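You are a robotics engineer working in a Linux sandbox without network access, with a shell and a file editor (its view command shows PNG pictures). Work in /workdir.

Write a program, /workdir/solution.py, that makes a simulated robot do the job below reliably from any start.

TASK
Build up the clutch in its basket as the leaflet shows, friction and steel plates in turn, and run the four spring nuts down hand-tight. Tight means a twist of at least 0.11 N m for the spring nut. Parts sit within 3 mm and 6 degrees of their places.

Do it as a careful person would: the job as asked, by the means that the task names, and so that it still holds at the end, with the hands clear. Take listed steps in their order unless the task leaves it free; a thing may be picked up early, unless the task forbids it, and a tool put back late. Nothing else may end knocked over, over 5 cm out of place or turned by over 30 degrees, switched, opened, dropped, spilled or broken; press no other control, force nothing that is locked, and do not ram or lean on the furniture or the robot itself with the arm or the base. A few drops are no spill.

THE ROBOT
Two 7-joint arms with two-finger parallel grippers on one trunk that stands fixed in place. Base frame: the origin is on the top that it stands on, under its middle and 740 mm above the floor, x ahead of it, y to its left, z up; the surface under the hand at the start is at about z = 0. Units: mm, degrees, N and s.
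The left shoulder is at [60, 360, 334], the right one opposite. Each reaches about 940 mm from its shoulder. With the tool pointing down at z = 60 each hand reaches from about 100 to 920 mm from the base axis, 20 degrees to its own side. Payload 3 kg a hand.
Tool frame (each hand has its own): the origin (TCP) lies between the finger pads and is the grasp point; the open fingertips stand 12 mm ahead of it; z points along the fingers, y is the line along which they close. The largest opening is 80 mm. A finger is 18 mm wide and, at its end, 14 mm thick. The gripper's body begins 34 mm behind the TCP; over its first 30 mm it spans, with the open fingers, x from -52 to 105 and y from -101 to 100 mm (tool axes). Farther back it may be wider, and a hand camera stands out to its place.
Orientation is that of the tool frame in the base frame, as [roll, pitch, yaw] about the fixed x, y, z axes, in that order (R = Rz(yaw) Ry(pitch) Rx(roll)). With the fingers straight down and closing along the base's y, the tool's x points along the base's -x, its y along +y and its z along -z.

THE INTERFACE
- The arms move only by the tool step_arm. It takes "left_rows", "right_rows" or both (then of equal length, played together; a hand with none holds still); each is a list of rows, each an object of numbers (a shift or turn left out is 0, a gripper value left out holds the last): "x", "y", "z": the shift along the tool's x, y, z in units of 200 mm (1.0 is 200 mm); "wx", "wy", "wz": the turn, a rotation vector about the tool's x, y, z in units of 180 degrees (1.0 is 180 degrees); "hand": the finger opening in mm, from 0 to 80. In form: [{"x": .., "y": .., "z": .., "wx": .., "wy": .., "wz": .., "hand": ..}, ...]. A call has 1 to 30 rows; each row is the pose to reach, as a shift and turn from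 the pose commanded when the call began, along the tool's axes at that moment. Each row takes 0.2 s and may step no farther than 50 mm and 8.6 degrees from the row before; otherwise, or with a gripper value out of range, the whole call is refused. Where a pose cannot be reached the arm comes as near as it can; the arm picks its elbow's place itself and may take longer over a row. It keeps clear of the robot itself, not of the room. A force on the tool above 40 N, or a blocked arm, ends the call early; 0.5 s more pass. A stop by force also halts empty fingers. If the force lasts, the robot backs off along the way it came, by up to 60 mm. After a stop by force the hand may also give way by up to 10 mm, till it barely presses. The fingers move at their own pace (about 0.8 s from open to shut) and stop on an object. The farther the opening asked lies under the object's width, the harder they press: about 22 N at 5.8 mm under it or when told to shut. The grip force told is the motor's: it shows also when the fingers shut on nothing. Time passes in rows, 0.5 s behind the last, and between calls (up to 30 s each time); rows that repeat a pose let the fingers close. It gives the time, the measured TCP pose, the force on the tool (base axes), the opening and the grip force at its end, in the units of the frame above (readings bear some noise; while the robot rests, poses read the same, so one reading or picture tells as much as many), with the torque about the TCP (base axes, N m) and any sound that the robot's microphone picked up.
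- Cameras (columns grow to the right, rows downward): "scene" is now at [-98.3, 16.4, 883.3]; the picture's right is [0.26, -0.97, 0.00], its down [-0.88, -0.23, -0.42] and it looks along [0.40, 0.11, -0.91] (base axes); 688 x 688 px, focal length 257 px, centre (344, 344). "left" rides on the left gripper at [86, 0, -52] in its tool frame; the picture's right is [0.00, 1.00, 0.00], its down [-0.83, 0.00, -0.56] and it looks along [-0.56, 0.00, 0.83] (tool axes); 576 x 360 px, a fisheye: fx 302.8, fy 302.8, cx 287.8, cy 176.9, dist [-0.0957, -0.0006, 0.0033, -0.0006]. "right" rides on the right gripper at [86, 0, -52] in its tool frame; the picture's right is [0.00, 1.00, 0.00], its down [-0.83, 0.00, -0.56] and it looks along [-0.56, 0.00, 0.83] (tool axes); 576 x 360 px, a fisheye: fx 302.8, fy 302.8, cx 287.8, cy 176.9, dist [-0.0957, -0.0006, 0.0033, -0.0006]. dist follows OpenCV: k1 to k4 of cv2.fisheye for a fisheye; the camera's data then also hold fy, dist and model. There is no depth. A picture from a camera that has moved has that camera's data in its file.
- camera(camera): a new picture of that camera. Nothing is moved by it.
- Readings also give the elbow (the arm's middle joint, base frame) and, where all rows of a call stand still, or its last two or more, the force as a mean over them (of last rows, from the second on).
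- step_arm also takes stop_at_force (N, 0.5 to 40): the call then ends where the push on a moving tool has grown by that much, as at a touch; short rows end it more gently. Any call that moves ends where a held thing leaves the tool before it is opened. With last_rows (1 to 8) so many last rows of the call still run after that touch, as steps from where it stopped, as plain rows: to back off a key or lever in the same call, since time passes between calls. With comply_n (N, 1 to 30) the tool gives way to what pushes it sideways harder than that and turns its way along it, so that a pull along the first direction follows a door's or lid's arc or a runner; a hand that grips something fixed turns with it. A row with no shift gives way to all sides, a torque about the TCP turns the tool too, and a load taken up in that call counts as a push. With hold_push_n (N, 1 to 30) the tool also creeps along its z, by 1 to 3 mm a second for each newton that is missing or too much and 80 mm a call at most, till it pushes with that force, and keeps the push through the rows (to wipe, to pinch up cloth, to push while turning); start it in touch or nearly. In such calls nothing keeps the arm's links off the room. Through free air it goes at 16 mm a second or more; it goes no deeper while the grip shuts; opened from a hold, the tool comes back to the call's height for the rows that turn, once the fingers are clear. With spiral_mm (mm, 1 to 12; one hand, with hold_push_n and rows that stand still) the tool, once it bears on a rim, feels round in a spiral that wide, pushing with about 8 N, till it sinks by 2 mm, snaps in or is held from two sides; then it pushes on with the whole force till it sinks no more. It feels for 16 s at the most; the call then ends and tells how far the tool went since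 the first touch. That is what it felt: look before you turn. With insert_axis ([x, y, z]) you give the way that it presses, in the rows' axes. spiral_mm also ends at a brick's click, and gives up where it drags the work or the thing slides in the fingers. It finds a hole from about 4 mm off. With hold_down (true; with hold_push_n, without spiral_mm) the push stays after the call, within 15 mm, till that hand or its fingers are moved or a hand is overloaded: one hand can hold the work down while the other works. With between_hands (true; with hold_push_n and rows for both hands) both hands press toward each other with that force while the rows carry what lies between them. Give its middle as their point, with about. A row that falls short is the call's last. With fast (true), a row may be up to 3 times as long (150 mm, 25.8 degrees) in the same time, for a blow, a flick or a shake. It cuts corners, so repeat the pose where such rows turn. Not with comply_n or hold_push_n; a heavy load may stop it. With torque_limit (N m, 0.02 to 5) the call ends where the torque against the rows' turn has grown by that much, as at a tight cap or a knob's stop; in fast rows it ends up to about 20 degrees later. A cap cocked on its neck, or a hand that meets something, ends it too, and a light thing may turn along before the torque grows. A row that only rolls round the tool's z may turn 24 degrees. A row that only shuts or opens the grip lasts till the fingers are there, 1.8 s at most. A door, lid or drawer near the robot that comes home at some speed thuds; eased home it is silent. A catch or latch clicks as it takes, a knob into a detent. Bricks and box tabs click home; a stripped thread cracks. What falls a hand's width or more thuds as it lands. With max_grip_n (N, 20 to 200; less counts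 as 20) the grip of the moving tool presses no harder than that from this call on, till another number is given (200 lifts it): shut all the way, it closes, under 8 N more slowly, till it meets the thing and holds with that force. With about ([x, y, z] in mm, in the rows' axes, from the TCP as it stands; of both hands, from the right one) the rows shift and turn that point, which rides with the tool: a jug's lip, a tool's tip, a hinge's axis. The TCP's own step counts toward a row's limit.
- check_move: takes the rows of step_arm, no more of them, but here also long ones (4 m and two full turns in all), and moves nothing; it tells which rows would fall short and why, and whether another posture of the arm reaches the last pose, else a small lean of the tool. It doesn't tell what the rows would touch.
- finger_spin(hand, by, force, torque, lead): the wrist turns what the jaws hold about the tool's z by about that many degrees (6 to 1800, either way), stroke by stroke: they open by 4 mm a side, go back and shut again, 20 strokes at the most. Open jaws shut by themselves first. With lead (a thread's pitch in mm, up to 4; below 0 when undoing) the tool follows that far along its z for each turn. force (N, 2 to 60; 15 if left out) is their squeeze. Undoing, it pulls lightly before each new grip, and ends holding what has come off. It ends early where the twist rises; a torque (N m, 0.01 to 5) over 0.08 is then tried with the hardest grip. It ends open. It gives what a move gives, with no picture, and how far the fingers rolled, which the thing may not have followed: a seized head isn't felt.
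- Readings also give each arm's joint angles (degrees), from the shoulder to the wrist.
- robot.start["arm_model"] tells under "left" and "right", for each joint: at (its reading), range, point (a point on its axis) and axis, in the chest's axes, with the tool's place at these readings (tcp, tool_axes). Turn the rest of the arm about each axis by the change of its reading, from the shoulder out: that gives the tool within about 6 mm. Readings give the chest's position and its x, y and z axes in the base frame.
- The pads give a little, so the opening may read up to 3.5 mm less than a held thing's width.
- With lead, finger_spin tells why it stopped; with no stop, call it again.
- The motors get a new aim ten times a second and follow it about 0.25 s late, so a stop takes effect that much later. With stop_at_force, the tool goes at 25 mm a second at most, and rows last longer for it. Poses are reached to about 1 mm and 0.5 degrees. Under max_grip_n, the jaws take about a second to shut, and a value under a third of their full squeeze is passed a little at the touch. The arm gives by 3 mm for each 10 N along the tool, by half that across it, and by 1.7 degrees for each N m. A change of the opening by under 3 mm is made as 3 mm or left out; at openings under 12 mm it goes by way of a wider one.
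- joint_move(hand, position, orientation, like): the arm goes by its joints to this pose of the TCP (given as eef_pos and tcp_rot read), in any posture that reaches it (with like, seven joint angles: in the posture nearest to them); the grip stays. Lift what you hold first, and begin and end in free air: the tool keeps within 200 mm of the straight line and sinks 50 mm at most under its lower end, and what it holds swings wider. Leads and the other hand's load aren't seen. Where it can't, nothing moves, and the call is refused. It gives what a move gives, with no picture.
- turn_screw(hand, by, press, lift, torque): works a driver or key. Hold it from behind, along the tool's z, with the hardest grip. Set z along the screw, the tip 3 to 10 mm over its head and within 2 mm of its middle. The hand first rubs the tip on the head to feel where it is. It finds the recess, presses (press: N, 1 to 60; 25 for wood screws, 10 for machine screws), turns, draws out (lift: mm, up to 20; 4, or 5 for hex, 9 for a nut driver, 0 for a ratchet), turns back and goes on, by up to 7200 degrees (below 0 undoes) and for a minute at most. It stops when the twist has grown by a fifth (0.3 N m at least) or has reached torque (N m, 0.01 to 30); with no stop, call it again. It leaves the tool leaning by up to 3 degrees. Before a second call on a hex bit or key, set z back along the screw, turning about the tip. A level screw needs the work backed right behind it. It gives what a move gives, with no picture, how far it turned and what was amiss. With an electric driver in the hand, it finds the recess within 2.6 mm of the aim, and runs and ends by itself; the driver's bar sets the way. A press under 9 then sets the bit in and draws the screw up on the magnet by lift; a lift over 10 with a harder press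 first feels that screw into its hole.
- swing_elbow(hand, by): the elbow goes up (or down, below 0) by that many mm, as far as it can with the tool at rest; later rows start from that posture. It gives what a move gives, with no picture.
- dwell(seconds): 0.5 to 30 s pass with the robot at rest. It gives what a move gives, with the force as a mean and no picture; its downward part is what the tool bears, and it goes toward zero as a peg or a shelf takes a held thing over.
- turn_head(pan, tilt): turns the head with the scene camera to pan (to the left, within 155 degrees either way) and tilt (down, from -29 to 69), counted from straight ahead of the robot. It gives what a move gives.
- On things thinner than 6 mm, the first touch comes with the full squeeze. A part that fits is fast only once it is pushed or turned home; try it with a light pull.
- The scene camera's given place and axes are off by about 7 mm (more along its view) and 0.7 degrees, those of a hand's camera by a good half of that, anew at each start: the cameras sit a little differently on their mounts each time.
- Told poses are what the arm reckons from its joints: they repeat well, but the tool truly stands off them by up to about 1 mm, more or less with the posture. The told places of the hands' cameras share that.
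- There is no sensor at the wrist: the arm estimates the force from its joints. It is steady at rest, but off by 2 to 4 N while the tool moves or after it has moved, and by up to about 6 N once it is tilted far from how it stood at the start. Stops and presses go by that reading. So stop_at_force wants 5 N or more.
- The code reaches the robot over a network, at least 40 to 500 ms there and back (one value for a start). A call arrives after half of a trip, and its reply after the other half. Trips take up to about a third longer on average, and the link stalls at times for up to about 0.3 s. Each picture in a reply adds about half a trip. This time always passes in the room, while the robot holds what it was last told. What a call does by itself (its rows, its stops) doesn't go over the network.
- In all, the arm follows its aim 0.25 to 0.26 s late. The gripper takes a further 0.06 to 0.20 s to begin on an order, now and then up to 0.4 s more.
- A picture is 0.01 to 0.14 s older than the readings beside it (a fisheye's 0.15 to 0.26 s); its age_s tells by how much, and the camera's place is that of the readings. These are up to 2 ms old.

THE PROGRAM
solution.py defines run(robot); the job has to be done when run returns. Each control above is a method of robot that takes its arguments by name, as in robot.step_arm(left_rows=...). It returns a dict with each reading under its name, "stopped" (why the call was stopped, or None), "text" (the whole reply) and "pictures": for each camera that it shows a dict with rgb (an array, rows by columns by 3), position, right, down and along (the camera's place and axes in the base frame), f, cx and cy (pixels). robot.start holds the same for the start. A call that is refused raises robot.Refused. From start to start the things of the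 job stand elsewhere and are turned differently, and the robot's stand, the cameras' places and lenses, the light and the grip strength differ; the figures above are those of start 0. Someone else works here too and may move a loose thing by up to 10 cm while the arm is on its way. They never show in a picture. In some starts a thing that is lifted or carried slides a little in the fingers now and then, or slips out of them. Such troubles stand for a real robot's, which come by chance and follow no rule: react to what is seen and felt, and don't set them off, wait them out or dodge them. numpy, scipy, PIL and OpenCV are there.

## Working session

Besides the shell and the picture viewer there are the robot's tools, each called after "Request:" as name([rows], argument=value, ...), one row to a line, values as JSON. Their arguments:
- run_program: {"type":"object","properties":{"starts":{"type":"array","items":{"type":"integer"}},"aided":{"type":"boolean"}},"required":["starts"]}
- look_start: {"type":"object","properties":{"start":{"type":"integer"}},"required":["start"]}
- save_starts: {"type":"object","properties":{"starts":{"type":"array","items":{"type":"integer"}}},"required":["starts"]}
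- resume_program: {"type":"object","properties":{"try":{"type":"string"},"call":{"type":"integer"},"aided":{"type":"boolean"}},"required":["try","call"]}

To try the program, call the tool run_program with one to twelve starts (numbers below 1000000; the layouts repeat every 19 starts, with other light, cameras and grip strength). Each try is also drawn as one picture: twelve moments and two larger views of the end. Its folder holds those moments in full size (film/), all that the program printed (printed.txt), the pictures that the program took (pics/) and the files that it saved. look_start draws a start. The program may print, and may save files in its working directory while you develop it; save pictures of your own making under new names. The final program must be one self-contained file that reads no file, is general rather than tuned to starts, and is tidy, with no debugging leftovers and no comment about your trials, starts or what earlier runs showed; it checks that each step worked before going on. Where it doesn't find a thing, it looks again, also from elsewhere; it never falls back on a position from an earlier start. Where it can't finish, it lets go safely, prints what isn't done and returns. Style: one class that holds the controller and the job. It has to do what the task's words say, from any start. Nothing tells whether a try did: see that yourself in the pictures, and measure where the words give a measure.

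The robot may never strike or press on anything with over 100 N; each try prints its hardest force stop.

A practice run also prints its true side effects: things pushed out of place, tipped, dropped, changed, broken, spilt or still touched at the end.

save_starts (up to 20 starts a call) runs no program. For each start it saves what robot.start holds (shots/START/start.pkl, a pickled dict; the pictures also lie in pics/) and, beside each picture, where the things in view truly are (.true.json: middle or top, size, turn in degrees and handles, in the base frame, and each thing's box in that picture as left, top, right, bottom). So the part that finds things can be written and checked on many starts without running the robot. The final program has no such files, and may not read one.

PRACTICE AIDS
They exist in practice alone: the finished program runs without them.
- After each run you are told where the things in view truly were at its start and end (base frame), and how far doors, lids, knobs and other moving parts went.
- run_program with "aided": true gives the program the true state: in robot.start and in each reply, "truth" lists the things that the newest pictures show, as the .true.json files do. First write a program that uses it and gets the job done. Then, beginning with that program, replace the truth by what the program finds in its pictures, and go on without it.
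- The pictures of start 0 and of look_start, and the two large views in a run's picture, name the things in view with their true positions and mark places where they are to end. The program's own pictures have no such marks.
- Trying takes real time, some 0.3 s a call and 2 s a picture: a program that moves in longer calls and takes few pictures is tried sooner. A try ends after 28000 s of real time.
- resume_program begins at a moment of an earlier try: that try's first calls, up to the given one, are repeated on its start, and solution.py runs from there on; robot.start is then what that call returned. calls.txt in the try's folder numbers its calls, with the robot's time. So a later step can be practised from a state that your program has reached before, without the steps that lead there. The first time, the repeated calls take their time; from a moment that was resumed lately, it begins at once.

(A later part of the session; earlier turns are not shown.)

```bash
cd /workdir; ls; wc -l src/*.py; cat src/a_geometry.py src/b_parts.py
```

```text
__pycache__
all_truth.txt
ba.py
cam.py
clutch.py
core.py
dev.py
dev2.py
devrun.py
dv.py
dw.py
kin.py
meas.py
mk.sh
mk0.sh
mont.py
mounts.pkl
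parts0.py
pics
runs
shots
solution.py
src
start0
t1.py
t10.py
t2.py
t3.py
t4.py
t5.py
t6.py
t7.py
t8.py
t9.py
u1.py
u2.py
u3.py
u4.py
u5.py
u6.py
u7.py
v
vis.py
x0.npy
xl.npy
xr.npy
   63 src/a_geometry.py
  126 src/b_parts.py
  160 src/c_pictures.py
   98 src/d_room.py
  285 src/e_job.py
  339 src/f_work.py
    2 src/hand0.py
 1073 total
"""Builds up a motorcycle clutch in its basket with two arms and their hand cameras (units: mm, degrees, N)."""
from itertools import product
from types import SimpleNamespace as Record

import cv2
import numpy as np
from scipy.ndimage import gaussian_filter1d, maximum_filter
from scipy.spatial.transform import Rotation


# ---------------------------------------------------------------- poses (4 x 4 matrices)

def pose(x=0.0, y=0.0, z=0.0, rx=0.0, ry=0.0, rz=0.0):
    """A shift and a rotation vector as one matrix."""
    T = np.eye(4)
    T[:3, :3] = cv2.Rodrigues(np.radians([float(rx), ry, rz]))[0]
    T[:3, 3] = x, y, z
    return T


def numbers(T):
    """The six numbers that pose() makes T of."""
    return np.r_[T[:3, 3], Rotation.from_matrix(T[:3, :3]).as_rotvec(degrees=True)]


def inverse(T):
    return np.linalg.inv(T)


def carry(T, points):
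    return np.asarray(points, float) @ T[:3, :3].T + T[:3, 3]


def nudged(T, *change):
    """T shifted, and turned about its own origin, along the axes of the frame that it is given in."""
    moved = pose(*change)
    moved[:3, :3] = moved[:3, :3] @ T[:3, :3]
    moved[:3, 3] += T[:3, 3]
    return moved


def heading(T):
    """The turn about the vertical, read from the y axis, which stays level when T is pitched."""
    return np.degrees(np.arctan2(-T[0, 1], T[1, 1]))


def lean(T):
    return np.degrees(np.arccos(np.clip(T[2, 2], -1, 1)))


def apart(A, B):
    return np.hypot(*(A[:2, 3] - B[:2, 3]))


def wrap(angle, period=360.0):
    return (angle + period / 2) % period - period / 2


def tool(x, y, z, yaw=0.0, pitch=0.0):
    """A hand that points down; with pitch its fingers swing toward its camera's side."""
    return pose(x, y, z, rz=yaw) @ pose(ry=pitch + 180)


# ---------------------------------------------------------------- the parts

def shape(radius, *layers, **facts):
    """Stacks layers (z0, z1, outline test[, edges seen: t top, b bottom, s sides]) to a solid with its edges.

    The layers' heights count from the part's foot, its frame lies half way up.
    """
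    cell, spacing, height = 0.1 + 0.05 * (radius > 45), 0.6 + radius / 50, max(layer[1] for layer in layers)
    half = int(radius / cell) + 12
    x, y = np.meshgrid(*[np.arange(-half, half + 1, dtype=np.float32) * cell] * 2)
    r, angle = np.hypot(x, y), np.arctan2(y, x)
    eighth, quarter = wrap(angle, np.pi / 4), wrap(angle - np.pi / 4, np.pi / 2)
    g = Record(r=r, square=np.maximum(abs(x), abs(y)), along8=r * np.cos(eighth), across8=abs(r * np.sin(eighth)),
               along4=r * np.cos(quarter), across4=abs(r * np.sin(quarter)))
    g.post = np.hypot(g.along4 - POST_CIRCLE, g.across4)
    part = Record(radius=radius, height=height, cell=cell, half=half, slabs=[], walls=[], **facts)
    points, tangents = [], []
    for z0, z1, test, *seen in layers:
        z0, z1, seen, solid = z0 - height / 2, z1 - height / 2, seen[0] if seen else 'tbs', np.uint8(test(g))
        if z1 > z0:
            part.slabs.append((z0, z1, cv2.erode(solid, np.ones((3, 3))) > 0))
        for chain in cv2.findContours(solid, cv2.RETR_LIST, cv2.CHAIN_APPROX_NONE)[0]:
            line = gaussian_filter1d((chain[:, 0] - half) * cell, 2, axis=0, mode='wrap')
            ahead, behind = np.roll(line, -5, 0) - line, line - np.roll(line, 5, 0)
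            way = (ahead + behind) / np.linalg.norm(ahead + behind, axis=1, keepdims=True)
            bend = abs(wrap(np.arctan2(*ahead.T) - np.arctan2(*behind.T), 2 * np.pi))
            length = np.cumsum(np.linalg.norm(line - np.roll(line, 1, 0), axis=1))
            picks = np.searchsorted(length, np.arange(0, length[-1], spacing))
            picks = picks[bend[picks] < 0.4]
            for z in [z0] * ('b' in seen) + [z1] * ('t' in seen):
                points.append(np.c_[line[picks], np.full(len(picks), z)])
                tangents.append(np.c_[way[picks], np.zeros(len(picks))])
            if 's' in seen and z1 - z0 > 2.5:
                corner = (bend > 0.7) & (bend >= np.roll(bend, 1)) & (bend > np.roll(bend, -1))
                smooth = gaussian_filter1d(way, 6, axis=0, mode='wrap')
                part.walls.append((line, smooth, corner, bend < 0.4, np.arange(z0 + 1, z1 - 0.5, spacing)))
    part.points, part.tangents = np.vstack(points), np.vstack(tangents)
    return part


POST_CIRCLE = 26.0
# period: the turn after which a part looks the same (0: round); tint: its log red/green, log blue/green and
# log brightness against its surroundings, between the radii of band; proof: how well tint and edges together
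# must match before a blot in a picture counts as this part.
PARTS = {
    'basket': shape(
        76, (9, 25.6, lambda g: g.square < 70), (25.6, 42.7, lambda g: g.r < 62.6, 't'),
        (42.7, 67.4, lambda g: (g.r > 56.9) & (g.r < 62.6) & (g.across8 > 7.7)),
        (67.4, 70.4, lambda g: (g.r > 59.3) & (g.r < 62.6) & (g.across8 > 10.3), 't'),
        (42.7, 45.7, lambda g: g.r < 9.5, 't'), (45.7, 58.6, lambda g: g.square < 7.2, 'ts'),
        (58.6, 60.6, lambda g: g.square < 5.1, 't'),
        period=90, tint=(-0.47, 0.13, -0.4), band=(68, 88)),
    'hub': shape(
        55, (0, 3, lambda g: g.r < 55, 'tb'), (3, 15, lambda g: (g.r < 38) & (g.square > 7.2), 't'),
        (3, 13, lambda g: (g.r < 41.3) & (g.r > 37) & (g.across8 > 4.6)), (15, 41.4, lambda g: g.post < 5.5),
        (41.4, 58, lambda g: g.post < 2.9, 'ts'),
        period=90, tint=(-0.13, 0.23, 0), band=(0, 55), proof=0.85),
    'pressure plate': shape(
        55, (0, 4, lambda g: (g.r < 55) & (g.post > 6.3), 'tb'), (4, 15.6, lambda g: g.r < 13.3),
        period=90, tint=(-0.18, 0.29, 0), band=(0, 55), proof=0.95),
    'friction plate': shape(
        64, (0, 3, lambda g: ((g.r < 55) | (g.along8 < 62.8) & (g.across8 < 6.2)) & (g.r > 42.6), 't'),
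        period=45, tint=(0.16, 0, -0.19), band=(43, 55), proof=0.7),
    'steel plate': shape(
        55, (0, 1.8, lambda g: (g.r < 55) & ((g.r > 41.8) | (g.along8 > 38.8) & (g.across8 < 2.9)), 't'),
        period=45, tint=(-0.19, 0.33, 0), band=(42, 55), proof=1.05),
    'lifter': shape(
        36, (0, 4.5, lambda g: ((g.r < 16.4) | (g.along4 < 35) & (g.across4 < 9) & (g.along4 + g.across4 < 40))
             & (g.post > 3.5) & (g.r > 5.9), 'tb'),
        (4.5, 9, lambda g: (g.r < 16.4) & (g.r > 14.2), 't'),
        period=90, tint=(0, -0.39, 0), band=(0, 35), proof=0.65),
    'washer': shape(
        19, (0, 3, lambda g: (g.r < 19) & (g.r > 10.3), 'tb'),
        period=0, tint=(0.03, -0.46, 0), band=(10, 19), proof=0.75),
    'bearing': shape(
        13, (0, 8.8, lambda g: (g.r < 13) & (g.r > 5.4)), (8.8, 8.8, lambda g: (g.r < 11) & (g.r > 7.5), 't'),
        period=0, tint=(-0.25, 0.5, 0), band=(0, 13), proof=0.8),
    'spring': shape(
        9, (0, 24, lambda g: (g.r < 9) & (g.r > 6.3)),
        period=0, tint=(0.73, 0.11, -0.9), band=(0, 10), proof=0.75),
    'pin': shape(
        8, (0, 7.6, lambda g: g.r < 4, 'bs'), (7.6, 16, lambda g: g.r < 8), (16, 18, lambda g: g.r < 6.5, 't'),
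        period=0, tint=(0.07, -0.64, 0), band=(0, 8), proof=0.7),
    'nut': shape(
        8, (0, 2.4, lambda g: g.r < 6.5, 'b'), (2.4, 15, lambda g: (g.r < 8) & (g.r > 3.4)),
        period=0, tint=(-0.1, 0.16, -0.65), band=(0, 8), proof=0.7)}


def foot(part, T):
    """The height of the part's lowest point."""
    return T[2, 3] - abs(T[2, 2]) * part.height / 2 - np.hypot(*T[:2, 2]) * part.radius


def blocked(part, points, eye):
    """Which points the part hides from the eye (all in the part's own frame)."""
    ray = eye - points
    reach = np.linalg.norm(ray, axis=1)
    ray /= reach[:, None]
    nearest, span = -np.sum(points * ray, axis=1), part.radius + part.height / 2
    first, last = np.maximum(nearest - span, 0.4), np.minimum(nearest + span, reach)
    rise = np.where(abs(ray[:, 2]) < 1e-4, 1e-4, ray[:, 2])
    hidden = np.zeros(len(points), bool)
    for z0, z1, solid in part.slabs:
        a, b = (z0 + 0.1 - points[:, 2]) / rise, (z1 - 0.1 - points[:, 2]) / rise
        a, b = np.maximum(np.minimum(a, b), first), np.minimum(np.maximum(a, b), last)
        ask = np.flatnonzero((b > a) & ~hidden)
        t = a[ask, None] + (b - a)[ask, None] * np.linspace(0, 1, 16)
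        cells = np.rint((points[ask, None, :2] + t[..., None] * ray[ask, None, :2]) / part.cell).astype(int)
        cells = np.clip(cells + part.half, 0, 2 * part.half)
        hidden[ask] = solid[cells[..., 1], cells[..., 0]].any(axis=1)
    return hidden


def edges(part, eye):
    """Points and directions of the part's edges and outlines that the eye sees."""
    points, tangents = [part.points], [part.tangents]
    for line, way, corner, even, heights in part.walls:
        facing = np.sign(way[:, 0] * (eye[1] - line[:, 1]) - way[:, 1] * (eye[0] - line[:, 0]))
        feet = line[corner | even & (facing != np.roll(facing, 1))]
        points.append(np.c_[np.repeat(feet, len(heights), 0), np.tile(heights, len(feet))])
        tangents.append(np.tile([0, 0, 1.0], (len(feet) * len(heights), 1)))
    points, tangents = np.vstack(points), np.vstack(tangents)
    seen = ~blocked(part, points, eye)
    return points[seen], tangents[seen]
```

```bash
cd /workdir; cat src/c_pictures.py src/d_room.py
```

```text
# ---------------------------------------------------------------- pictures

def prepare(picture, camera, opening):
    """A hand camera's picture with its colour slopes, in units of the grain, where the hand is not in the way."""
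    view = Record(**picture, told=np.eye(4))
    u, _, vt = np.linalg.svd(np.array([view.right, view.down, view.along], float).T)
    view.told[:3, :3], view.told[:3, 3] = u @ vt, view.position
    height, width = view.rgb.shape[:2]
    column, row = np.meshgrid(np.arange(width) - view.cx, np.arange(height) - view.cy)
    view.valid = np.uint8((np.hypot(column, row) < 0.91 * view.f) & (row < 0.6 * view.f - 0.15 * abs(column)))
    view.valid[[0, 1, -2, -1]] = view.valid[:, [0, 1, -2, -1]] = 0
    for side in (-1, 1):
        corners = [(x, side * (opening / 2 + y), z) for x in (-10, 10) for y, z in FINGER_PROFILE]
        pixels = project(view, carry(inverse(camera), corners))
        cv2.fillConvexPoly(view.valid, cv2.convexHull(np.int32(pixels)), 0)
    view.smooth = cv2.GaussianBlur(view.rgb.astype(np.float32), (0, 0), 0.7)
    channels = view.smooth @ np.float32([[1, 1, 0.5], [1.5, -1, 0.5], [0.5, 0, -1]])
    dx, dy = (cv2.Scharr(channels, cv2.CV_32F, *order) for order in ((1, 0), (0, 1)))
    grain = np.maximum(np.percentile(np.hypot(dx, dy)[view.valid > 0], 40, axis=0), 16)
    view.dx, view.dy = dx, dy = [np.float32(d / grain * view.valid[..., None]) for d in (dx, dy)]
    doubled = np.stack([np.sum(dx * dx - dy * dy, -1), np.sum(2 * dx * dy, -1)], -1)
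    view.grain = cv2.GaussianBlur(doubled / (np.sum(dx * dx + dy * dy, -1, keepdims=True) + 30), (0, 0), 0.8)
    return view


def project(view, points):
    """Pixels of points that are given in the camera's frame."""
    x, y, z = np.moveaxis(points, -1, 0)
    r = np.maximum(np.hypot(x, y), 1e-6)
    angle = np.arctan2(r, z)
    bent = np.where(angle < 1.4, angle * np.polyval([*view.dist[::-1], 1], angle * angle), 9) / r
    return np.stack([x * bent * view.f + view.cx, y * bent * view.fy + view.cy], -1)


def sample(image, pixels, blend=cv2.INTER_LINEAR):
    """The image's values at any array of pixels."""
    flat = np.float32(pixels).reshape(-1, 2)
    padded = np.zeros((len(flat) // 256 + 1, 256, 2), np.float32)
    padded.reshape(-1, 2)[:len(flat)] = flat
    values = cv2.remap(image, padded, None, blend).reshape(-1, *image.shape[2:])
    return values[:len(flat)].reshape(*pixels.shape[:-1], *image.shape[2:])


def in_sight(view, points, others=()):
    """Which points (camera's frame) lie in the picture and not behind the other (part, pose) pairs."""
    seen = sample(view.valid, project(view, points), cv2.INTER_NEAREST) > 0
    for other, placed in others:
        there = inverse(placed)
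        seen[seen] = ~blocked(other, carry(there, points[seen]), there[:3, 3])
    return seen


def pixels_and_normals(view, placed, points, tangents):
    pixels = project(view, carry(placed, points))
    way = project(view, carry(placed, points + 0.1 * tangents)) - pixels
    return pixels, way[:, ::-1] * [1, -1] / np.maximum(np.linalg.norm(way, axis=1, keepdims=True), 1e-9)


def crossings(view, pixels, normals, reach):
    """The places and strengths of the picture's edges along each normal."""
    steps = np.arange(-reach - 1, reach + 1.1, 0.5)
    line = pixels[:, None] + steps[:, None] * normals[:, None]
    dx, dy, (nx, ny) = sample(view.dx, line), sample(view.dy, line), np.float32(normals.T[..., None, None])
    across, along = np.sum((dx * nx + dy * ny) ** 2, -1), np.sum((dy * nx - dx * ny) ** 2, -1)
    level = gaussian_filter1d(np.sqrt(across), 1.0, axis=1)
    before, here, after = level[:, :-2], level[:, 1:-1], level[:, 2:]
    peak = (here > before) & (here >= after)
    places = steps[1:-1] + 0.25 * (after - before) / np.where(peak, 2 * here - before - after, np.inf)
    strength = np.maximum(across - 2 * along, 0) / (across + along + 12)
    return places, peak * strength[:, 1:-1] * (0.5 + 0.5 * here / (here.max(1, keepdims=True) + 1e-6))


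def fit(sights, spread, reach=3.0):
    """Finds the numbers x that lay edges best on pictures.

    sights: (view, part, x -> the part's pose in the camera's frame, solids in the way) for each sight;
    spread: how far each number may be expected from 0; reach: how many pixels the edges may be off at first.
    Gives x and, for each sight, the share of its edges that lie on the picture's.
    """
    x = np.zeros(len(spread))
    for blurs in ((reach, reach / 1.5, reach / 2.2), (max(reach / 3, 1.0), 0.8), (0.6, 0.6)):
        found = []
        for view, part, placed, others in sights:
            T = placed(x)
            points, tangents = edges(part, inverse(T)[:3, 3])
            seen = in_sight(view, carry(T, points), others)
            points = points[seen]
            pixels, normals = pixels_and_normals(view, T, points, tangents[seen])
            places, strength = crossings(view, pixels, normals, 2.5 * blurs[0])
            slope = np.zeros((len(points), len(x)))
            for i, step in enumerate(np.eye(len(x)) * 0.05):
                moved = placed(x + step)
                if not np.array_equal(moved, T):
                    slope[:, i] = np.sum((project(view, carry(moved, points)) - pixels) * normals, 1) / 0.05
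            found.append((slope, places + (slope @ x)[:, None], strength))
        for blur in np.repeat(blurs, 4):
            matrix, vector, shares = np.diag(1 / np.square(spread)), np.zeros(len(x)), []
            for slope, places, strength in found:
                weight = strength * np.exp(-0.5 * ((places - (slope @ x)[:, None]) / blur) ** 2)
                shares.append(np.minimum(weight.sum(1), 1).sum() / max(len(weight), 20))
                weight /= (weight.sum(1, keepdims=True) + 0.25) * blur ** 2 * 2
                matrix += slope.T @ (slope * weight.sum(1, keepdims=True))
                vector += slope.T @ np.sum(weight * places, 1)
            x = np.linalg.solve(matrix, vector)
    return x, np.array(shares)


def refine(view, part, placed, spread, reach=2.5, others=()):
    """The share of fitting edges and the pose (base frame) of one part that is near a given pose."""
    x, shares = fit([(view, part, lambda x: view.eye @ nudged(placed, *x), [(o, view.eye @ T) for o, T in others])],
                    spread, reach)
    return shares[0], nudged(placed, *x)


def match(view, part, placed, reach, rise=(0,), stride=1.6):
    """Slides the part's edges over the picture, reach mm either way; gives the best score and its pose."""
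    T = view.eye @ placed
    points, tangents = edges(part, inverse(T)[:3, 3])
    points, tangents = (a[::len(points) // 130 + 1] for a in (points, tangents))
    nx, ny = pixels_and_normals(view, T, points, tangents)[1].T
    steps = np.linspace(-reach, reach, 2 * int(reach * view.f / np.linalg.norm(T[:3, 3]) / stride) + 3)
    shifts = np.stack(np.meshgrid(steps, steps, rise), -1).reshape(-1, 3)
    moved = np.float32(carry(T, points)) + np.float32(shifts @ view.eye[:3, :3].T)[:, None]
    scores = np.mean(np.sum(sample(view.grain, project(view, moved)) * np.c_[nx * nx - ny * ny, 2 * nx * ny], -1), 1)
    return scores.max(), nudged(placed, *shifts[scores.argmax()])


def ground(view, level=15.0, cell=2.0):
    """The picture as a map of a level plane: its points, where it is known, and its tints against the surroundings."""
    camera = inverse(view.eye)
    half = min(1.1 * camera[2, 3] + 130, 400)
    steps = np.arange(-half, half, cell)
    points = np.stack(np.meshgrid(camera[0, 3] + steps, camera[1, 3] + steps, [level]), -1)[:, :, 0]
    pixels = project(view, carry(view.eye, points))
    known = sample(view.valid, pixels, cv2.INTER_NEAREST) > 0
    known &= np.linalg.norm(points - camera[:3, 3], axis=-1) < 2.2 * (camera[2, 3] - level) + 20
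    tints = np.log(sample(view.smooth, pixels) + 6) @ np.float32([[1, 0, 0], [-1, -1, 1], [0, 1, 0]])
    tints = np.where(known[..., None], tints - np.median(tints[known], 0), 0)
    coded = np.uint8(np.clip(tints * [100, 100, 50] + 128, 0, 255))
    near, far = ((cv2.medianBlur(coded, int(span / cell) | 1) - 128.0) / [100, 100, 50] for span in (60, 240))
    return Record(points=points, known=known, cell=cell, fine=tints - near, coarse=tints - far)


def seeds(plane, part, free):
    """The free places of a ground map whose tint suits the part, best first."""
    tint, weights = np.array(part.tint), np.array([1, 1, 0.08])
    contrast = plane.coarse if part.band[1] - part.band[0] > 30 or part.radius > 70 else plane.fine
    amount = contrast @ (tint * weights) / (tint ** 2 @ weights)
    stray = np.sqrt((contrast - amount[..., None] * tint) ** 2 @ weights / (tint ** 2 @ weights))
    likeness = np.float32(np.clip(np.minimum(amount, 1.5) - 0.7 * stray, 0, 1) * (plane.known & free))
    inner, outer = part.band
    steps = np.arange(-(outer // plane.cell) - 6, outer // plane.cell + 7) * plane.cell
    r = np.hypot(*np.meshgrid(steps, steps))
    band, around = (r >= inner) & (r <= outer), (r > outer + 4) & (r < outer + 12) | (r < inner - 6)
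    response = cv2.filter2D(likeness, -1, band / band.sum() - around / around.sum(), borderType=cv2.BORDER_CONSTANT)
    peaks = (response == maximum_filter(response, int(outer * 1.5 / plane.cell) | 1)) & (response > 0.12) & free
    order = np.argsort(-response[peaks])
    return plane.points[peaks][order], response[peaks][order]


# ---------------------------------------------------------------- the hand, the board and the leaflet's steps

def block(x0, x1, y0, y1, z0, z1, spacing):
    """Points on the faces of a box."""
    sides = [np.linspace(a, b, int((b - a) / spacing) + 2) for a, b in ((x0, x1), (y0, y1), (z0, z1))]
    grid = np.stack(np.meshgrid(*sides), -1)
    shell = np.ones(grid.shape[:3], bool)
    shell[1:-1, 1:-1, 1:-1] = False
    return grid[shell]


def hand_points(opening):
    finger = FINGER + [0, opening / 2, 0]
    return np.vstack([PALM, finger, finger * [1, -1, 1]])


def paint(heights, outline, top):
    """Raises a height map (1 mm cells) to top within the convex hull of some points."""
    hull = cv2.convexHull(np.int32(np.rint(outline[:, 1::-1] - MAP_CORNER[::-1])))
    column, row, width, height = cv2.boundingRect(np.clip(hull, 0, np.array(heights.shape[::-1], np.int32) - 1))
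    inside = cv2.fillConvexPoly(np.zeros((height, width), np.uint8), np.int32(hull - [column, row]), 1)
    window = heights[row:row + height, column:column + width]
    np.maximum(window, inside * np.float32(top), out=window)


def height_at(heights, points):
    cells = np.clip(np.rint(points[..., :2] - MAP_CORNER).astype(int), 0, np.array(heights.shape) - 1)
    return heights[cells[..., 0], cells[..., 1]]


def room(heights, placed, points):
    """How far the points of a placed body could sink before they touch the height map."""
    points = carry(placed, points)
    return np.min(points[:, 2] - height_at(heights, points))


def widened(heights, margin):
    return cv2.dilate(heights, cv2.getStructuringElement(cv2.MORPH_ELLIPSE if margin < 6 else 0, (2 * margin + 1,) * 2))


def circle(x, y, radius):
    angles = np.linspace(0, 2 * np.pi, 32, endpoint=False)
    return np.c_[x + radius * np.cos(angles), y + radius * np.sin(angles), 0 * angles]


TIP = 12.0
CAMERA = pose(86, 0, -51.6) @ pose(ry=-34.22) @ pose(rz=90)
FINGER_PROFILE = [(-1, 13), (14, 13), (-1, -8), (36, -34), (8, -34)]
FINGER = np.vstack([block(-9, 9, 0, 13.5, -5, TIP, 2.5), block(-10, 10, 2, 23, -19, -5, 4),
                    block(-11, 11, 8, 34, -34, -19, 4)])
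PALM = np.vstack([block(-30, 30, -102, 102, -100, -32, 7), block(-52, -30, -22, 22, -85, -44, 7),
                  block(30, 105, -24, 24, -90, -50, 7), block(-55, 55, -55, 55, -270, -100, 14)])
MAP_CORNER, MAP_SIZE = np.array([-150, -750]), (950, 1550)

# The work board as seen from the basket's axis: boxes (x0, x1, y0, y1, top) and posts (x, y, radius, top).
BOARD, RACK = 9.0, 16.0
RACKS = [(178, y) for y in (-320, -160, 0, 160, 320)]
BOXES = ([(-81, 260, -420, 420, BOARD), (245, 261, -420, 420, 20)]
         + [(x - 60, x + 60, y + side - 3, y + side + 3, RACK) for x, y in RACKS for side in (-27, 27)]
         + [(43, 73, y - 2, y + 2, RACK) for y in (-139, -111)]
         + [(272 + rise * 0.38, 500, -250, 270, rise + 10) for rise in range(0, 330, 10)])
POSTS = [(13, y, 4.5, 17.2) for y in (-215, -270, -325, -380)] + [(73, -330, 11.5, 17.2)]
SPARE_PLACES = [(x, y) for x in (95, 150) for y in range(-360, 361, 40)]

# How each part is held from above: height of the fingertips over its foot, how much higher they may go, the
# width gripped, the opening on the way there (a smaller one grips from inside) and the hand's turn against the basket.
GRIPS = {kind: Record(tips=tips, slack=slack, width=width, opening=opening, turn=turn)
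         for kind, tips, slack, width, opening, turn in [
             ('washer', -1.5, 2.2, 38, 52, 0), ('hub', 27, 0, 62.7, 78, 45), ('pressure plate', 6, 4, 26.4, 42, 0),
             ('friction plate', -3.5, 4.2, 57, 42, 0), ('steel plate', -3.5, 4.2, 51.7, 37, 0),
             ('spring', 14.5, 3, 17.3, 31, 45), ('lifter', 0.8, 0.5, 70, 80, 45), ('nut', 8.5, 1.5, 16, 29, 45),
             ('bearing', 4.6, 0.5, 26, 39, 0), ('pin', 9.2, 2, 16, 29, 0)]}

# The leaflet's steps: the part, the part that locates it, its place on that, the height of its foot when seated,
# and the height that the foot has to clear on the way in.
STUDS = [circle(0, 0, POST_CIRCLE)[i, :2] for i in (4, 20, 12, 28)]
STEPS = [Record(kind=kind, on=on, place=place, foot=foot, entry=entry) for kind, on, place, foot, entry in [
    ('washer', 'basket', (0, 0), 42.7, 61), ('hub', 'basket', (0, 0), 45.7, 71),
    ('friction plate', 'basket', (0, 0), 49.3, 73), ('steel plate', 'hub', (0, 0), 52.4, 73),
    ('friction plate', 'basket', (0, 0), 54.3, 73), ('steel plate', 'hub', (0, 0), 57.4, 73),
    ('friction plate', 'basket', (0, 0), 59.3, 73), ('pressure plate', 'hub', (0, 0), 62.3, 104),
    *[('spring', 'hub', stud, 66.3, 104) for stud in STUDS], ('lifter', 'hub', (0, 0), 90.0, 104),
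    *[('nut', 'hub', stud, 92.0, 104) for stud in STUDS],
    ('bearing', 'lifter', (0, 0), 92.0, 104), ('pin', 'bearing', (0, 0), 93.2, 104)]]
DRUM_TOP = 61.5
NUT_TORQUE, THREAD_PITCH, THREAD = 0.2, 1.0, 10.5
PITCHES = [0, 18, 30, 40, 47, 52, 57, -20, -28, -33]
LOOK_HEIGHT = 50.0

# Where a hand looks from: distance and bearing from its arm's base, height, the hand's turn and its pitch.
LOOKOUTS = {'right': [(330, 25, 170, 0, 40), (330, 72, 170, 0, 40), (560, 62, 190, 0, 34), (480, 35, 170, 0, 34)],
            'left': [(350, 22, 170, 0, 40), (420, -12, 170, 0, 34)]}
MORE_LOOKOUTS = {'right': [(310, 50, 120, 0, 30), (400, 10, 150, 0, 20), (420, 50, 140, 0, 25), (340, 90, 150, 0, 30),
                           (600, 45, 200, 0, 10), (520, 80, 190, 0, 25), (330, -5, 190, 0, 30)],
                 'left': [(340, -25, 170, 0, 35), (500, 5, 190, 0, 15), (330, 45, 170, 0, 30), (340, -60, 190, 0, 30)]}
PARKS = {'right': (400, -13, 350, 13, 0), 'left': (416, 35, 400, -35, 0)}
```

```bash
cd /workdir; cat src/e_job.py
```

```text
class ClutchJob:
    """The controller of both arms and the job: find each part, fetch it, fit it and check that it sits."""

    def __init__(self, robot):
        self.robot, self.state = robot, robot.start
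        self.aim = {hand: self.told(hand) for hand in PARKS}
        self.base = {hand: np.add(robot.start['arm_model'][hand]['point'][0], robot.start['chest position'])
                     for hand in PARKS}
        self.mount = {hand: np.eye(4) for hand in PARKS}
        self.parked = set()
        self.site = None
        self.floor = np.zeros(MAP_SIZE, np.float32)
        self.seen_site = {}
        self.loose = []
        self.last_seen = {}
        self.fitted = []
        self.load = None

    # ------------------------------------------------------------ moving

    def told(self, hand):
        T = pose(*self.state[f'{hand}_eef_pos'])
        T[:3, :3] = Rotation.from_euler('xyz', self.state[f'{hand}_tcp_rot'], degrees=True).as_matrix()
        return T

    def width(self, hand):
        return self.state[f'{hand}_grip_width']

    def rows(self, hand, path, opening=None):
        extra = {} if opening is None else {'hand': float(np.clip(opening, 0, 80))}
        changes = [numbers(inverse(self.aim[hand]) @ T) / np.repeat([200, 180], 3) for T in path]
        return {f'{hand}_rows': [dict(zip(('x', 'y', 'z', 'wx', 'wy', 'wz'), c.tolist()), **extra) for c in changes]}

    def move(self, hand, *goals, pace=40.0, opening=None, rest=0, **options):
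        """Goes straight from goal to goal, pace mm a row; tells whether the hand got through."""
        path = []
        for first, last in zip([self.aim[hand], *goals], goals):
            change = numbers(inverse(first) @ last)
            count = int(max(np.linalg.norm(change[:3]) / pace, np.linalg.norm(change[3:]) / 8)) + 1
            path += [first @ pose(*change * (i + 1) / count) for i in range(count)]
        path += path[-1:] * rest
        self.parked.discard(hand)
        for i in range(0, len(path), 30):
            self.state = self.robot.step_arm(**self.rows(hand, path[i:i + 30], opening), **options)
            self.aim[hand] = path[i:i + 30][-1]
            if self.state['stopped'] or any('out of reach' in key for key in self.state):
                if self.state['stopped'] or np.abs(numbers(inverse(self.aim[hand]) @ self.told(hand))).max() > 2.5:
                    self.aim[hand] = self.told(hand)
                    return False
        return True

    def rise(self, hand, by, **options):
        return self.move(hand, nudged(self.aim[hand], 0, 0, by), **options)

    def set_fingers(self, hand, opening):
        self.move(hand, self.aim[hand], opening=opening)

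    def around(self, hand, T):
        """A pose as distance and bearing from the arm's base, height, turn against that bearing, and pitch."""
        x, y = T[:2, 3] - self.base[hand][:2]
        bearing, fingers = np.degrees(np.arctan2(y, x)), (pose(rz=-heading(T)) @ T)[:3, 2]
        return np.array([np.hypot(x, y), bearing, T[2, 3], wrap(heading(T) - bearing - 45) + 45,
                         np.degrees(np.arctan2(-fingers[0], -fingers[2]))])

    def from_around(self, hand, distance, bearing, z, turn, pitch):
        x, y = self.base[hand][:2] + distance * pose(rz=bearing)[:2, 0]
        return tool(x, y, z, bearing + turn, pitch)

    def arc(self, hand, first, last, pace):
        """Poses from one to the other that swing round the arm's base and keep the wrist within its range."""
        a, b = self.around(hand, first), self.around(hand, last)
        change = np.abs(b - a)
        length = np.linalg.norm([change[0], np.radians(change[1]) * max(a[0], b[0]), change[2]])
        count = int(max(length, 5 * np.hypot(b[1] + b[3] - a[1] - a[3], change[4])) / pace) + 1
        return [self.from_around(hand, *p) for p in np.linspace(a, b, count + 1)[1:-1]] + [last]

    def travel(self, hand, goal, opening=None, ignore=None):
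        """Goes up, over to above the goal and down to it, no higher than the things on the way demand."""
        heights = widened(self.heights(ignore), 12)
        body = np.vstack([hand_points(w) for w in (self.width(hand), opening or self.width(hand))])
        if self.load is not None:
            body = np.vstack([body, carry(self.load.held, PARTS[self.load.kind].points)])
        path = [self.aim[hand], *self.arc(hand, self.aim[hand], goal, 32)]
        need = np.array([np.clip(12 - room(heights, T, body), 0, 200) for T in path])
        index = np.arange(len(path))
        need = np.maximum(need, np.maximum(need[np.maximum(index - 1, 0)], need[np.minimum(index + 1, index[-1])]))
        lifts = np.max(need - 14 * abs(index[:, None] - index), axis=1)
        path = [nudged(T, 0, 0, lift) for T, lift in zip(path, lifts)]
        if lifts[0] > 10 and not self.move(hand, path[0], pace=25 if self.load is None else 12):
            return False
        return self.move(hand, *path[1:], path[-1], goal, opening=opening, rest=1)

    def can_reach(self, hand, *goals):
        path = []
        for first, last in zip([self.aim[hand], *goals], goals):
            path += self.arc(hand, first, last, 220)
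        try:
            return 'every row is in reach' in self.robot.check_move(**self.rows(hand, path[-30:]))['text']
        except self.robot.Refused:
            return False

    def park(self, hand):
        if hand not in self.parked:
            self.travel(hand, self.from_around(hand, *PARKS[hand]))
            self.parked.add(hand)

    def make_way(self, hand):
        self.park('left' if hand == 'right' else 'right')

    # ------------------------------------------------------------ what is where

    def set_site(self, basket):
        """Fixes the frame of the basket's axis at table height, and with it the map of the board."""
        self.site = pose(*basket[:2, 3], rz=wrap(heading(basket), 90))
        self.seen_site = dict.fromkeys(PARKS, self.site)
        self.fitted = [Record(kind='basket', pose=pose(z=PARTS['basket'].height / 2))]
        self.floor[:] = 0
        for x0, x1, y0, y1, top in BOXES:
            paint(self.floor, carry(self.site, block(x0, x1, y0, y1, 0, 0, 1000)), top)
        for x, y, radius, top in POSTS:
            paint(self.floor, carry(self.site, circle(x, y, radius)), top)
        paint(self.floor, carry(self.site, block(-70, 70, -70, 70, 0, 0, 1000)), 26)
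        paint(self.floor, carry(self.site, circle(0, 0, 69)), 43)
        paint(self.floor, carry(self.site, circle(0, 0, 63)), PARTS['basket'].height)
        paint(self.floor, circle(0, 0, 52), 900)
        paint(self.floor, block(-150, 800, -750, -468, 0, 0, 2000), 140)

    def heights(self, ignore=None):
        """The height map of the board with all that stands on it."""
        heights = self.floor.copy()
        things = [(t.kind, t.pose) for t in self.loose if t is not ignore]
        for kind, T in things + [(t.kind, self.site @ t.pose) for t in self.fitted[1:]]:
            points = carry(T, PARTS[kind].points)
            for top in np.unique(np.ceil(points[:, 2])) if PARTS[kind].radius > 30 else [points[:, 2].max()]:
                paint(heights, points[points[:, 2] > top - 1] if PARTS[kind].radius > 30 else points, top)
        return heights

    # ------------------------------------------------------------ seeing

    def look(self, hand):
        picture = self.robot.camera(camera=hand)['pictures'][hand]
        view = prepare(picture, CAMERA @ self.mount[hand], self.width(hand))
        view.eye, view.hand = inverse(view.told @ self.mount[hand]), hand
        return view

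    def look_from(self, hand, lookout):
        self.make_way(hand)
        self.travel(hand, self.from_around(hand, *lookout), opening=80)
        return self.look(hand)

    def find_basket(self, views):
        part, found = PARTS['basket'], []
        for view in views:
            plane = ground(view, level=25)
            for (x, y, _), _ in list(zip(*seeds(plane, part, plane.known)))[:2]:
                guesses = [pose(x, y, part.height / 2, rz=yaw) for yaw in range(-20, 21, 5)]
                _, T = max((match(view, part, T, 24, (-12, -4, 4, 12), 2.6) for T in guesses), key=lambda m: m[0])
                share, T = refine(view, part, T, (5, 5, 5, 0.5, 0.5, 3), 5)
                found.append((share * self.visible(view, part, T), T))
        share, T = max(found, key=lambda f: f[0], default=(0, None))
        return T if share > 0.25 else None

    def visible(self, view, part, T):
        return np.mean(in_sight(view, carry(view.eye @ T, part.points)))

    def calibrate(self, hand):
        """Finds how the camera sits on the hand, from pictures of the basket all round."""
        distance, bearing = self.around(hand, self.site)[:2]
        distance = max(distance, 350)
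        for higher in (0, 25):
            views = [self.look_from(hand, (distance, bearing, z + higher, turn, pitch))
                     for z, turn, pitch in ((135, 0, 30), (130, -80, 0), (120, 45, 0), (145, 160, 0))]
            if self.solve_mount(hand, views):
                return views
        raise RuntimeError(f'the {hand} camera cannot be set up on the basket')

    def solve_mount(self, hand, views):
        part, basket = PARTS['basket'], self.site @ self.fitted[0].pose
        matrix, vector = [], []
        for view in views:
            view.eye = inverse(view.told)
            seen = refine(view, part, match(view, part, basket, 24, range(-16, 17, 4), 3)[1], (4, 4, 4, 1, 1, 2), 5)[1]
            matrix.append(np.c_[-view.told[:3, :3], np.eye(3)[:, :2]])
            vector.append(seen[:3, 3] - basket[:3, 3])
        first = np.linalg.lstsq(np.vstack(matrix), np.concatenate(vector), rcond=None)[0]
        mount, basket = pose(*first[:3]), nudged(basket, *first[3:])
        for reach in (7, 3):
            sights = [(view, part, lambda x, view=view, i=i: inverse(view.told @ pose(*x[10 + 6 * i:16 + 6 * i]) @ mount @ pose(*x[:6]))
                       @ nudged(basket, *x[6:9], 0, 0, x[9]), ()) for i, view in enumerate(views)]
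            x, shares = fit(sights, [3] * 3 + [0.5] * 3 + [2, 2, 0.5, 2] + ([0.35] * 3 + [0.1] * 3) * len(views), reach)
            mount, basket = mount @ pose(*x[:6]), nudged(basket, *x[6:9], 0, 0, x[9])
        if shares.min() < 0.3:
            return False
        self.mount[hand] = mount
        if hand == 'right':
            self.set_site(basket)
        return True

    def locate(self, view, kind, point, reach):
        """The likeliest way in which a part of this kind lies on the line of sight to a point low down on it."""
        part, camera, tries = PARTS[kind], inverse(view.eye)[:3, 3], []
        ways = [pose(rz=yaw) for yaw in np.arange(0, max(part.period, 1), 280 / part.radius)]
        if part.height > 1.5 * part.radius:
            ways += [pose(rz=yaw) @ pose(ry=90) for yaw in range(0, 180 if kind == 'spring' else 360, 20)]
            ways += [pose(ry=180)] * (kind != 'spring')
        near = height_at(self.floor, np.vstack([circle(*point[:2], r) for r in np.arange(0, part.radius + 15, 3)]))
        for level in np.intersect1d(near, [0, BOARD, RACK][:2 + (part.radius > 15)]):
            for way in ways:
                up = -foot(part, way)
                x, y, _ = camera + (point - camera) * (level + min(up, 12) - camera[2]) / (point[2] - camera[2])
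                score, T = match(view, part, pose(x, y, level + up) @ way, reach)
                tries.append((score - 0.3 * self.misfit(part, T), T))
        found = []
        for _, T in sorted(tries, key=lambda t: -t[0])[:4 if part.radius < 15 else 2]:
            share, T = refine(view, part, T, (2, 2, 0.3, 0.3, 0.3, 6))
            found.append(Record(kind=kind, pose=T, share=share - 0.15 * self.misfit(part, T) - 0.05 * (lean(T) > 135),
                                range=np.linalg.norm(T[:3, 3] - camera)))
        return max(found, key=lambda thing: thing.share, default=Record(share=0))

    def misfit(self, part, T):
        """Whether the part would float over the board's map or be sunk into it."""
        points = carry(T, part.points)
        under = height_at(self.floor, points if part.radius > 15 else T[:3, 3] + circle(0, 0, 3)).max()
        sunk = height_at(self.floor, T[:3, 3] + 0.7 * (points - T[:3, 3])) > foot(part, T) + 3
        return under < foot(part, T) - 3 or np.mean(sunk) > 0.06

    def missing(self, kind):
        return sum(s.kind == kind for s in STEPS[len(self.fitted) - 1:]) - sum(t.kind == kind for t in self.loose)

    def notice(self, view, wanted=None):
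        """Brings the list of loose things up to date with a picture."""
        camera = inverse(view.eye)[:3, 3]
        for thing in list(self.loose):
            distance = np.linalg.norm(thing.pose[:3, 3] - camera)
            if thing is wanted or distance < 0.75 * thing.range and self.clear_view(view, thing):
                point = thing.pose[:3, 3] - [0, 0, max(PARTS[thing.kind].height / 2 - 12, 0)]
                found = self.locate(view, thing.kind, point, 6)
                if found.share > 0.25:
                    vars(thing).update(vars(found))
                else:
                    self.forget(thing)
        kinds = [kind for kind in PARTS if self.missing(kind) > 0]
        plane = ground(view) if kinds else None
        for large in (True, False):
            offers, group = [], [kind for kind in kinds if (PARTS[kind].radius > 15) == large]
            free = self.unexplained(view, plane.points, large) if group else None
            for kind in group:
                for point, likeness in list(zip(*seeds(plane, PARTS[kind], free)))[:7]:
                    if np.mean(plane.known[np.linalg.norm(plane.points - point, axis=-1) < PARTS[kind].radius + 3]) > 0.85:
                        found = self.locate(view, kind, point, 8)
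                        if found.share > 0.25 and found.share + likeness > PARTS[kind].proof:
                            offers.append((found.share + likeness, found))
            for _, found in sorted(offers, key=lambda offer: -offer[0]):
                radius = PARTS[found.kind].radius
                close = [t for t in self.loose if apart(t.pose, found.pose) < max(radius, PARTS[t.kind].radius) + 4]
                if all(PARTS[t.kind].radius < radius - 10 for t in close):
                    self.loose = [t for t in self.loose if not any(t is c for c in close)]
                    self.loose.append(Record(**vars(found), failed=[]))

    def forget(self, thing):
        self.loose = [t for t in self.loose if t is not thing]

    def clear_view(self, view, thing):
        """Whether the thing, if it is still there, shows well in the picture."""
        others = [(PARTS[t.kind], view.eye @ t.pose) for t in self.loose if t is not thing and apart(t.pose, thing.pose) < 120]
        others.append((PARTS['basket'], view.eye @ self.site @ self.fitted[0].pose))
        sight = thing.pose[:3, 3] - inverse(view.eye)[:3, 3]
        points = carry(view.eye @ thing.pose, PARTS[thing.kind].points)
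        return -sight[2] > 0.55 * np.linalg.norm(sight) and np.mean(in_sight(view, points, others)) > 0.9

    def unexplained(self, view, points, large):
        """Which points lie in the work area and are not hidden by a known thing (with large: by a large one)."""
        taken = np.zeros_like(view.valid)
        things = [(t.kind, t.pose) for t in self.loose if PARTS[t.kind].radius > 15 or not large]
        for kind, T in things + [(t.kind, self.site @ t.pose) for t in self.fitted]:
            pixels = project(view, carry(view.eye @ T, PARTS[kind].points[::3]))
            pixels = pixels[np.abs(pixels - [view.cx, view.cy]).max(1) < 2 * view.f]
            if len(pixels):
                cv2.fillConvexPoly(taken, cv2.convexHull(np.int32(pixels)), 1)
        free = sample(taken, project(view, carry(view.eye, points)), cv2.INTER_NEAREST) == 0
        free &= (height_at(self.floor, points) < 22) & (points[..., 0] > 0) & (points[..., 1] < 660)
        for middle, radius in [(base[:2], 92) for base in self.base.values()] + [((0, 0), 75)]:
            free &= np.linalg.norm(points[..., :2] - middle, axis=-1) > radius
        return free
```

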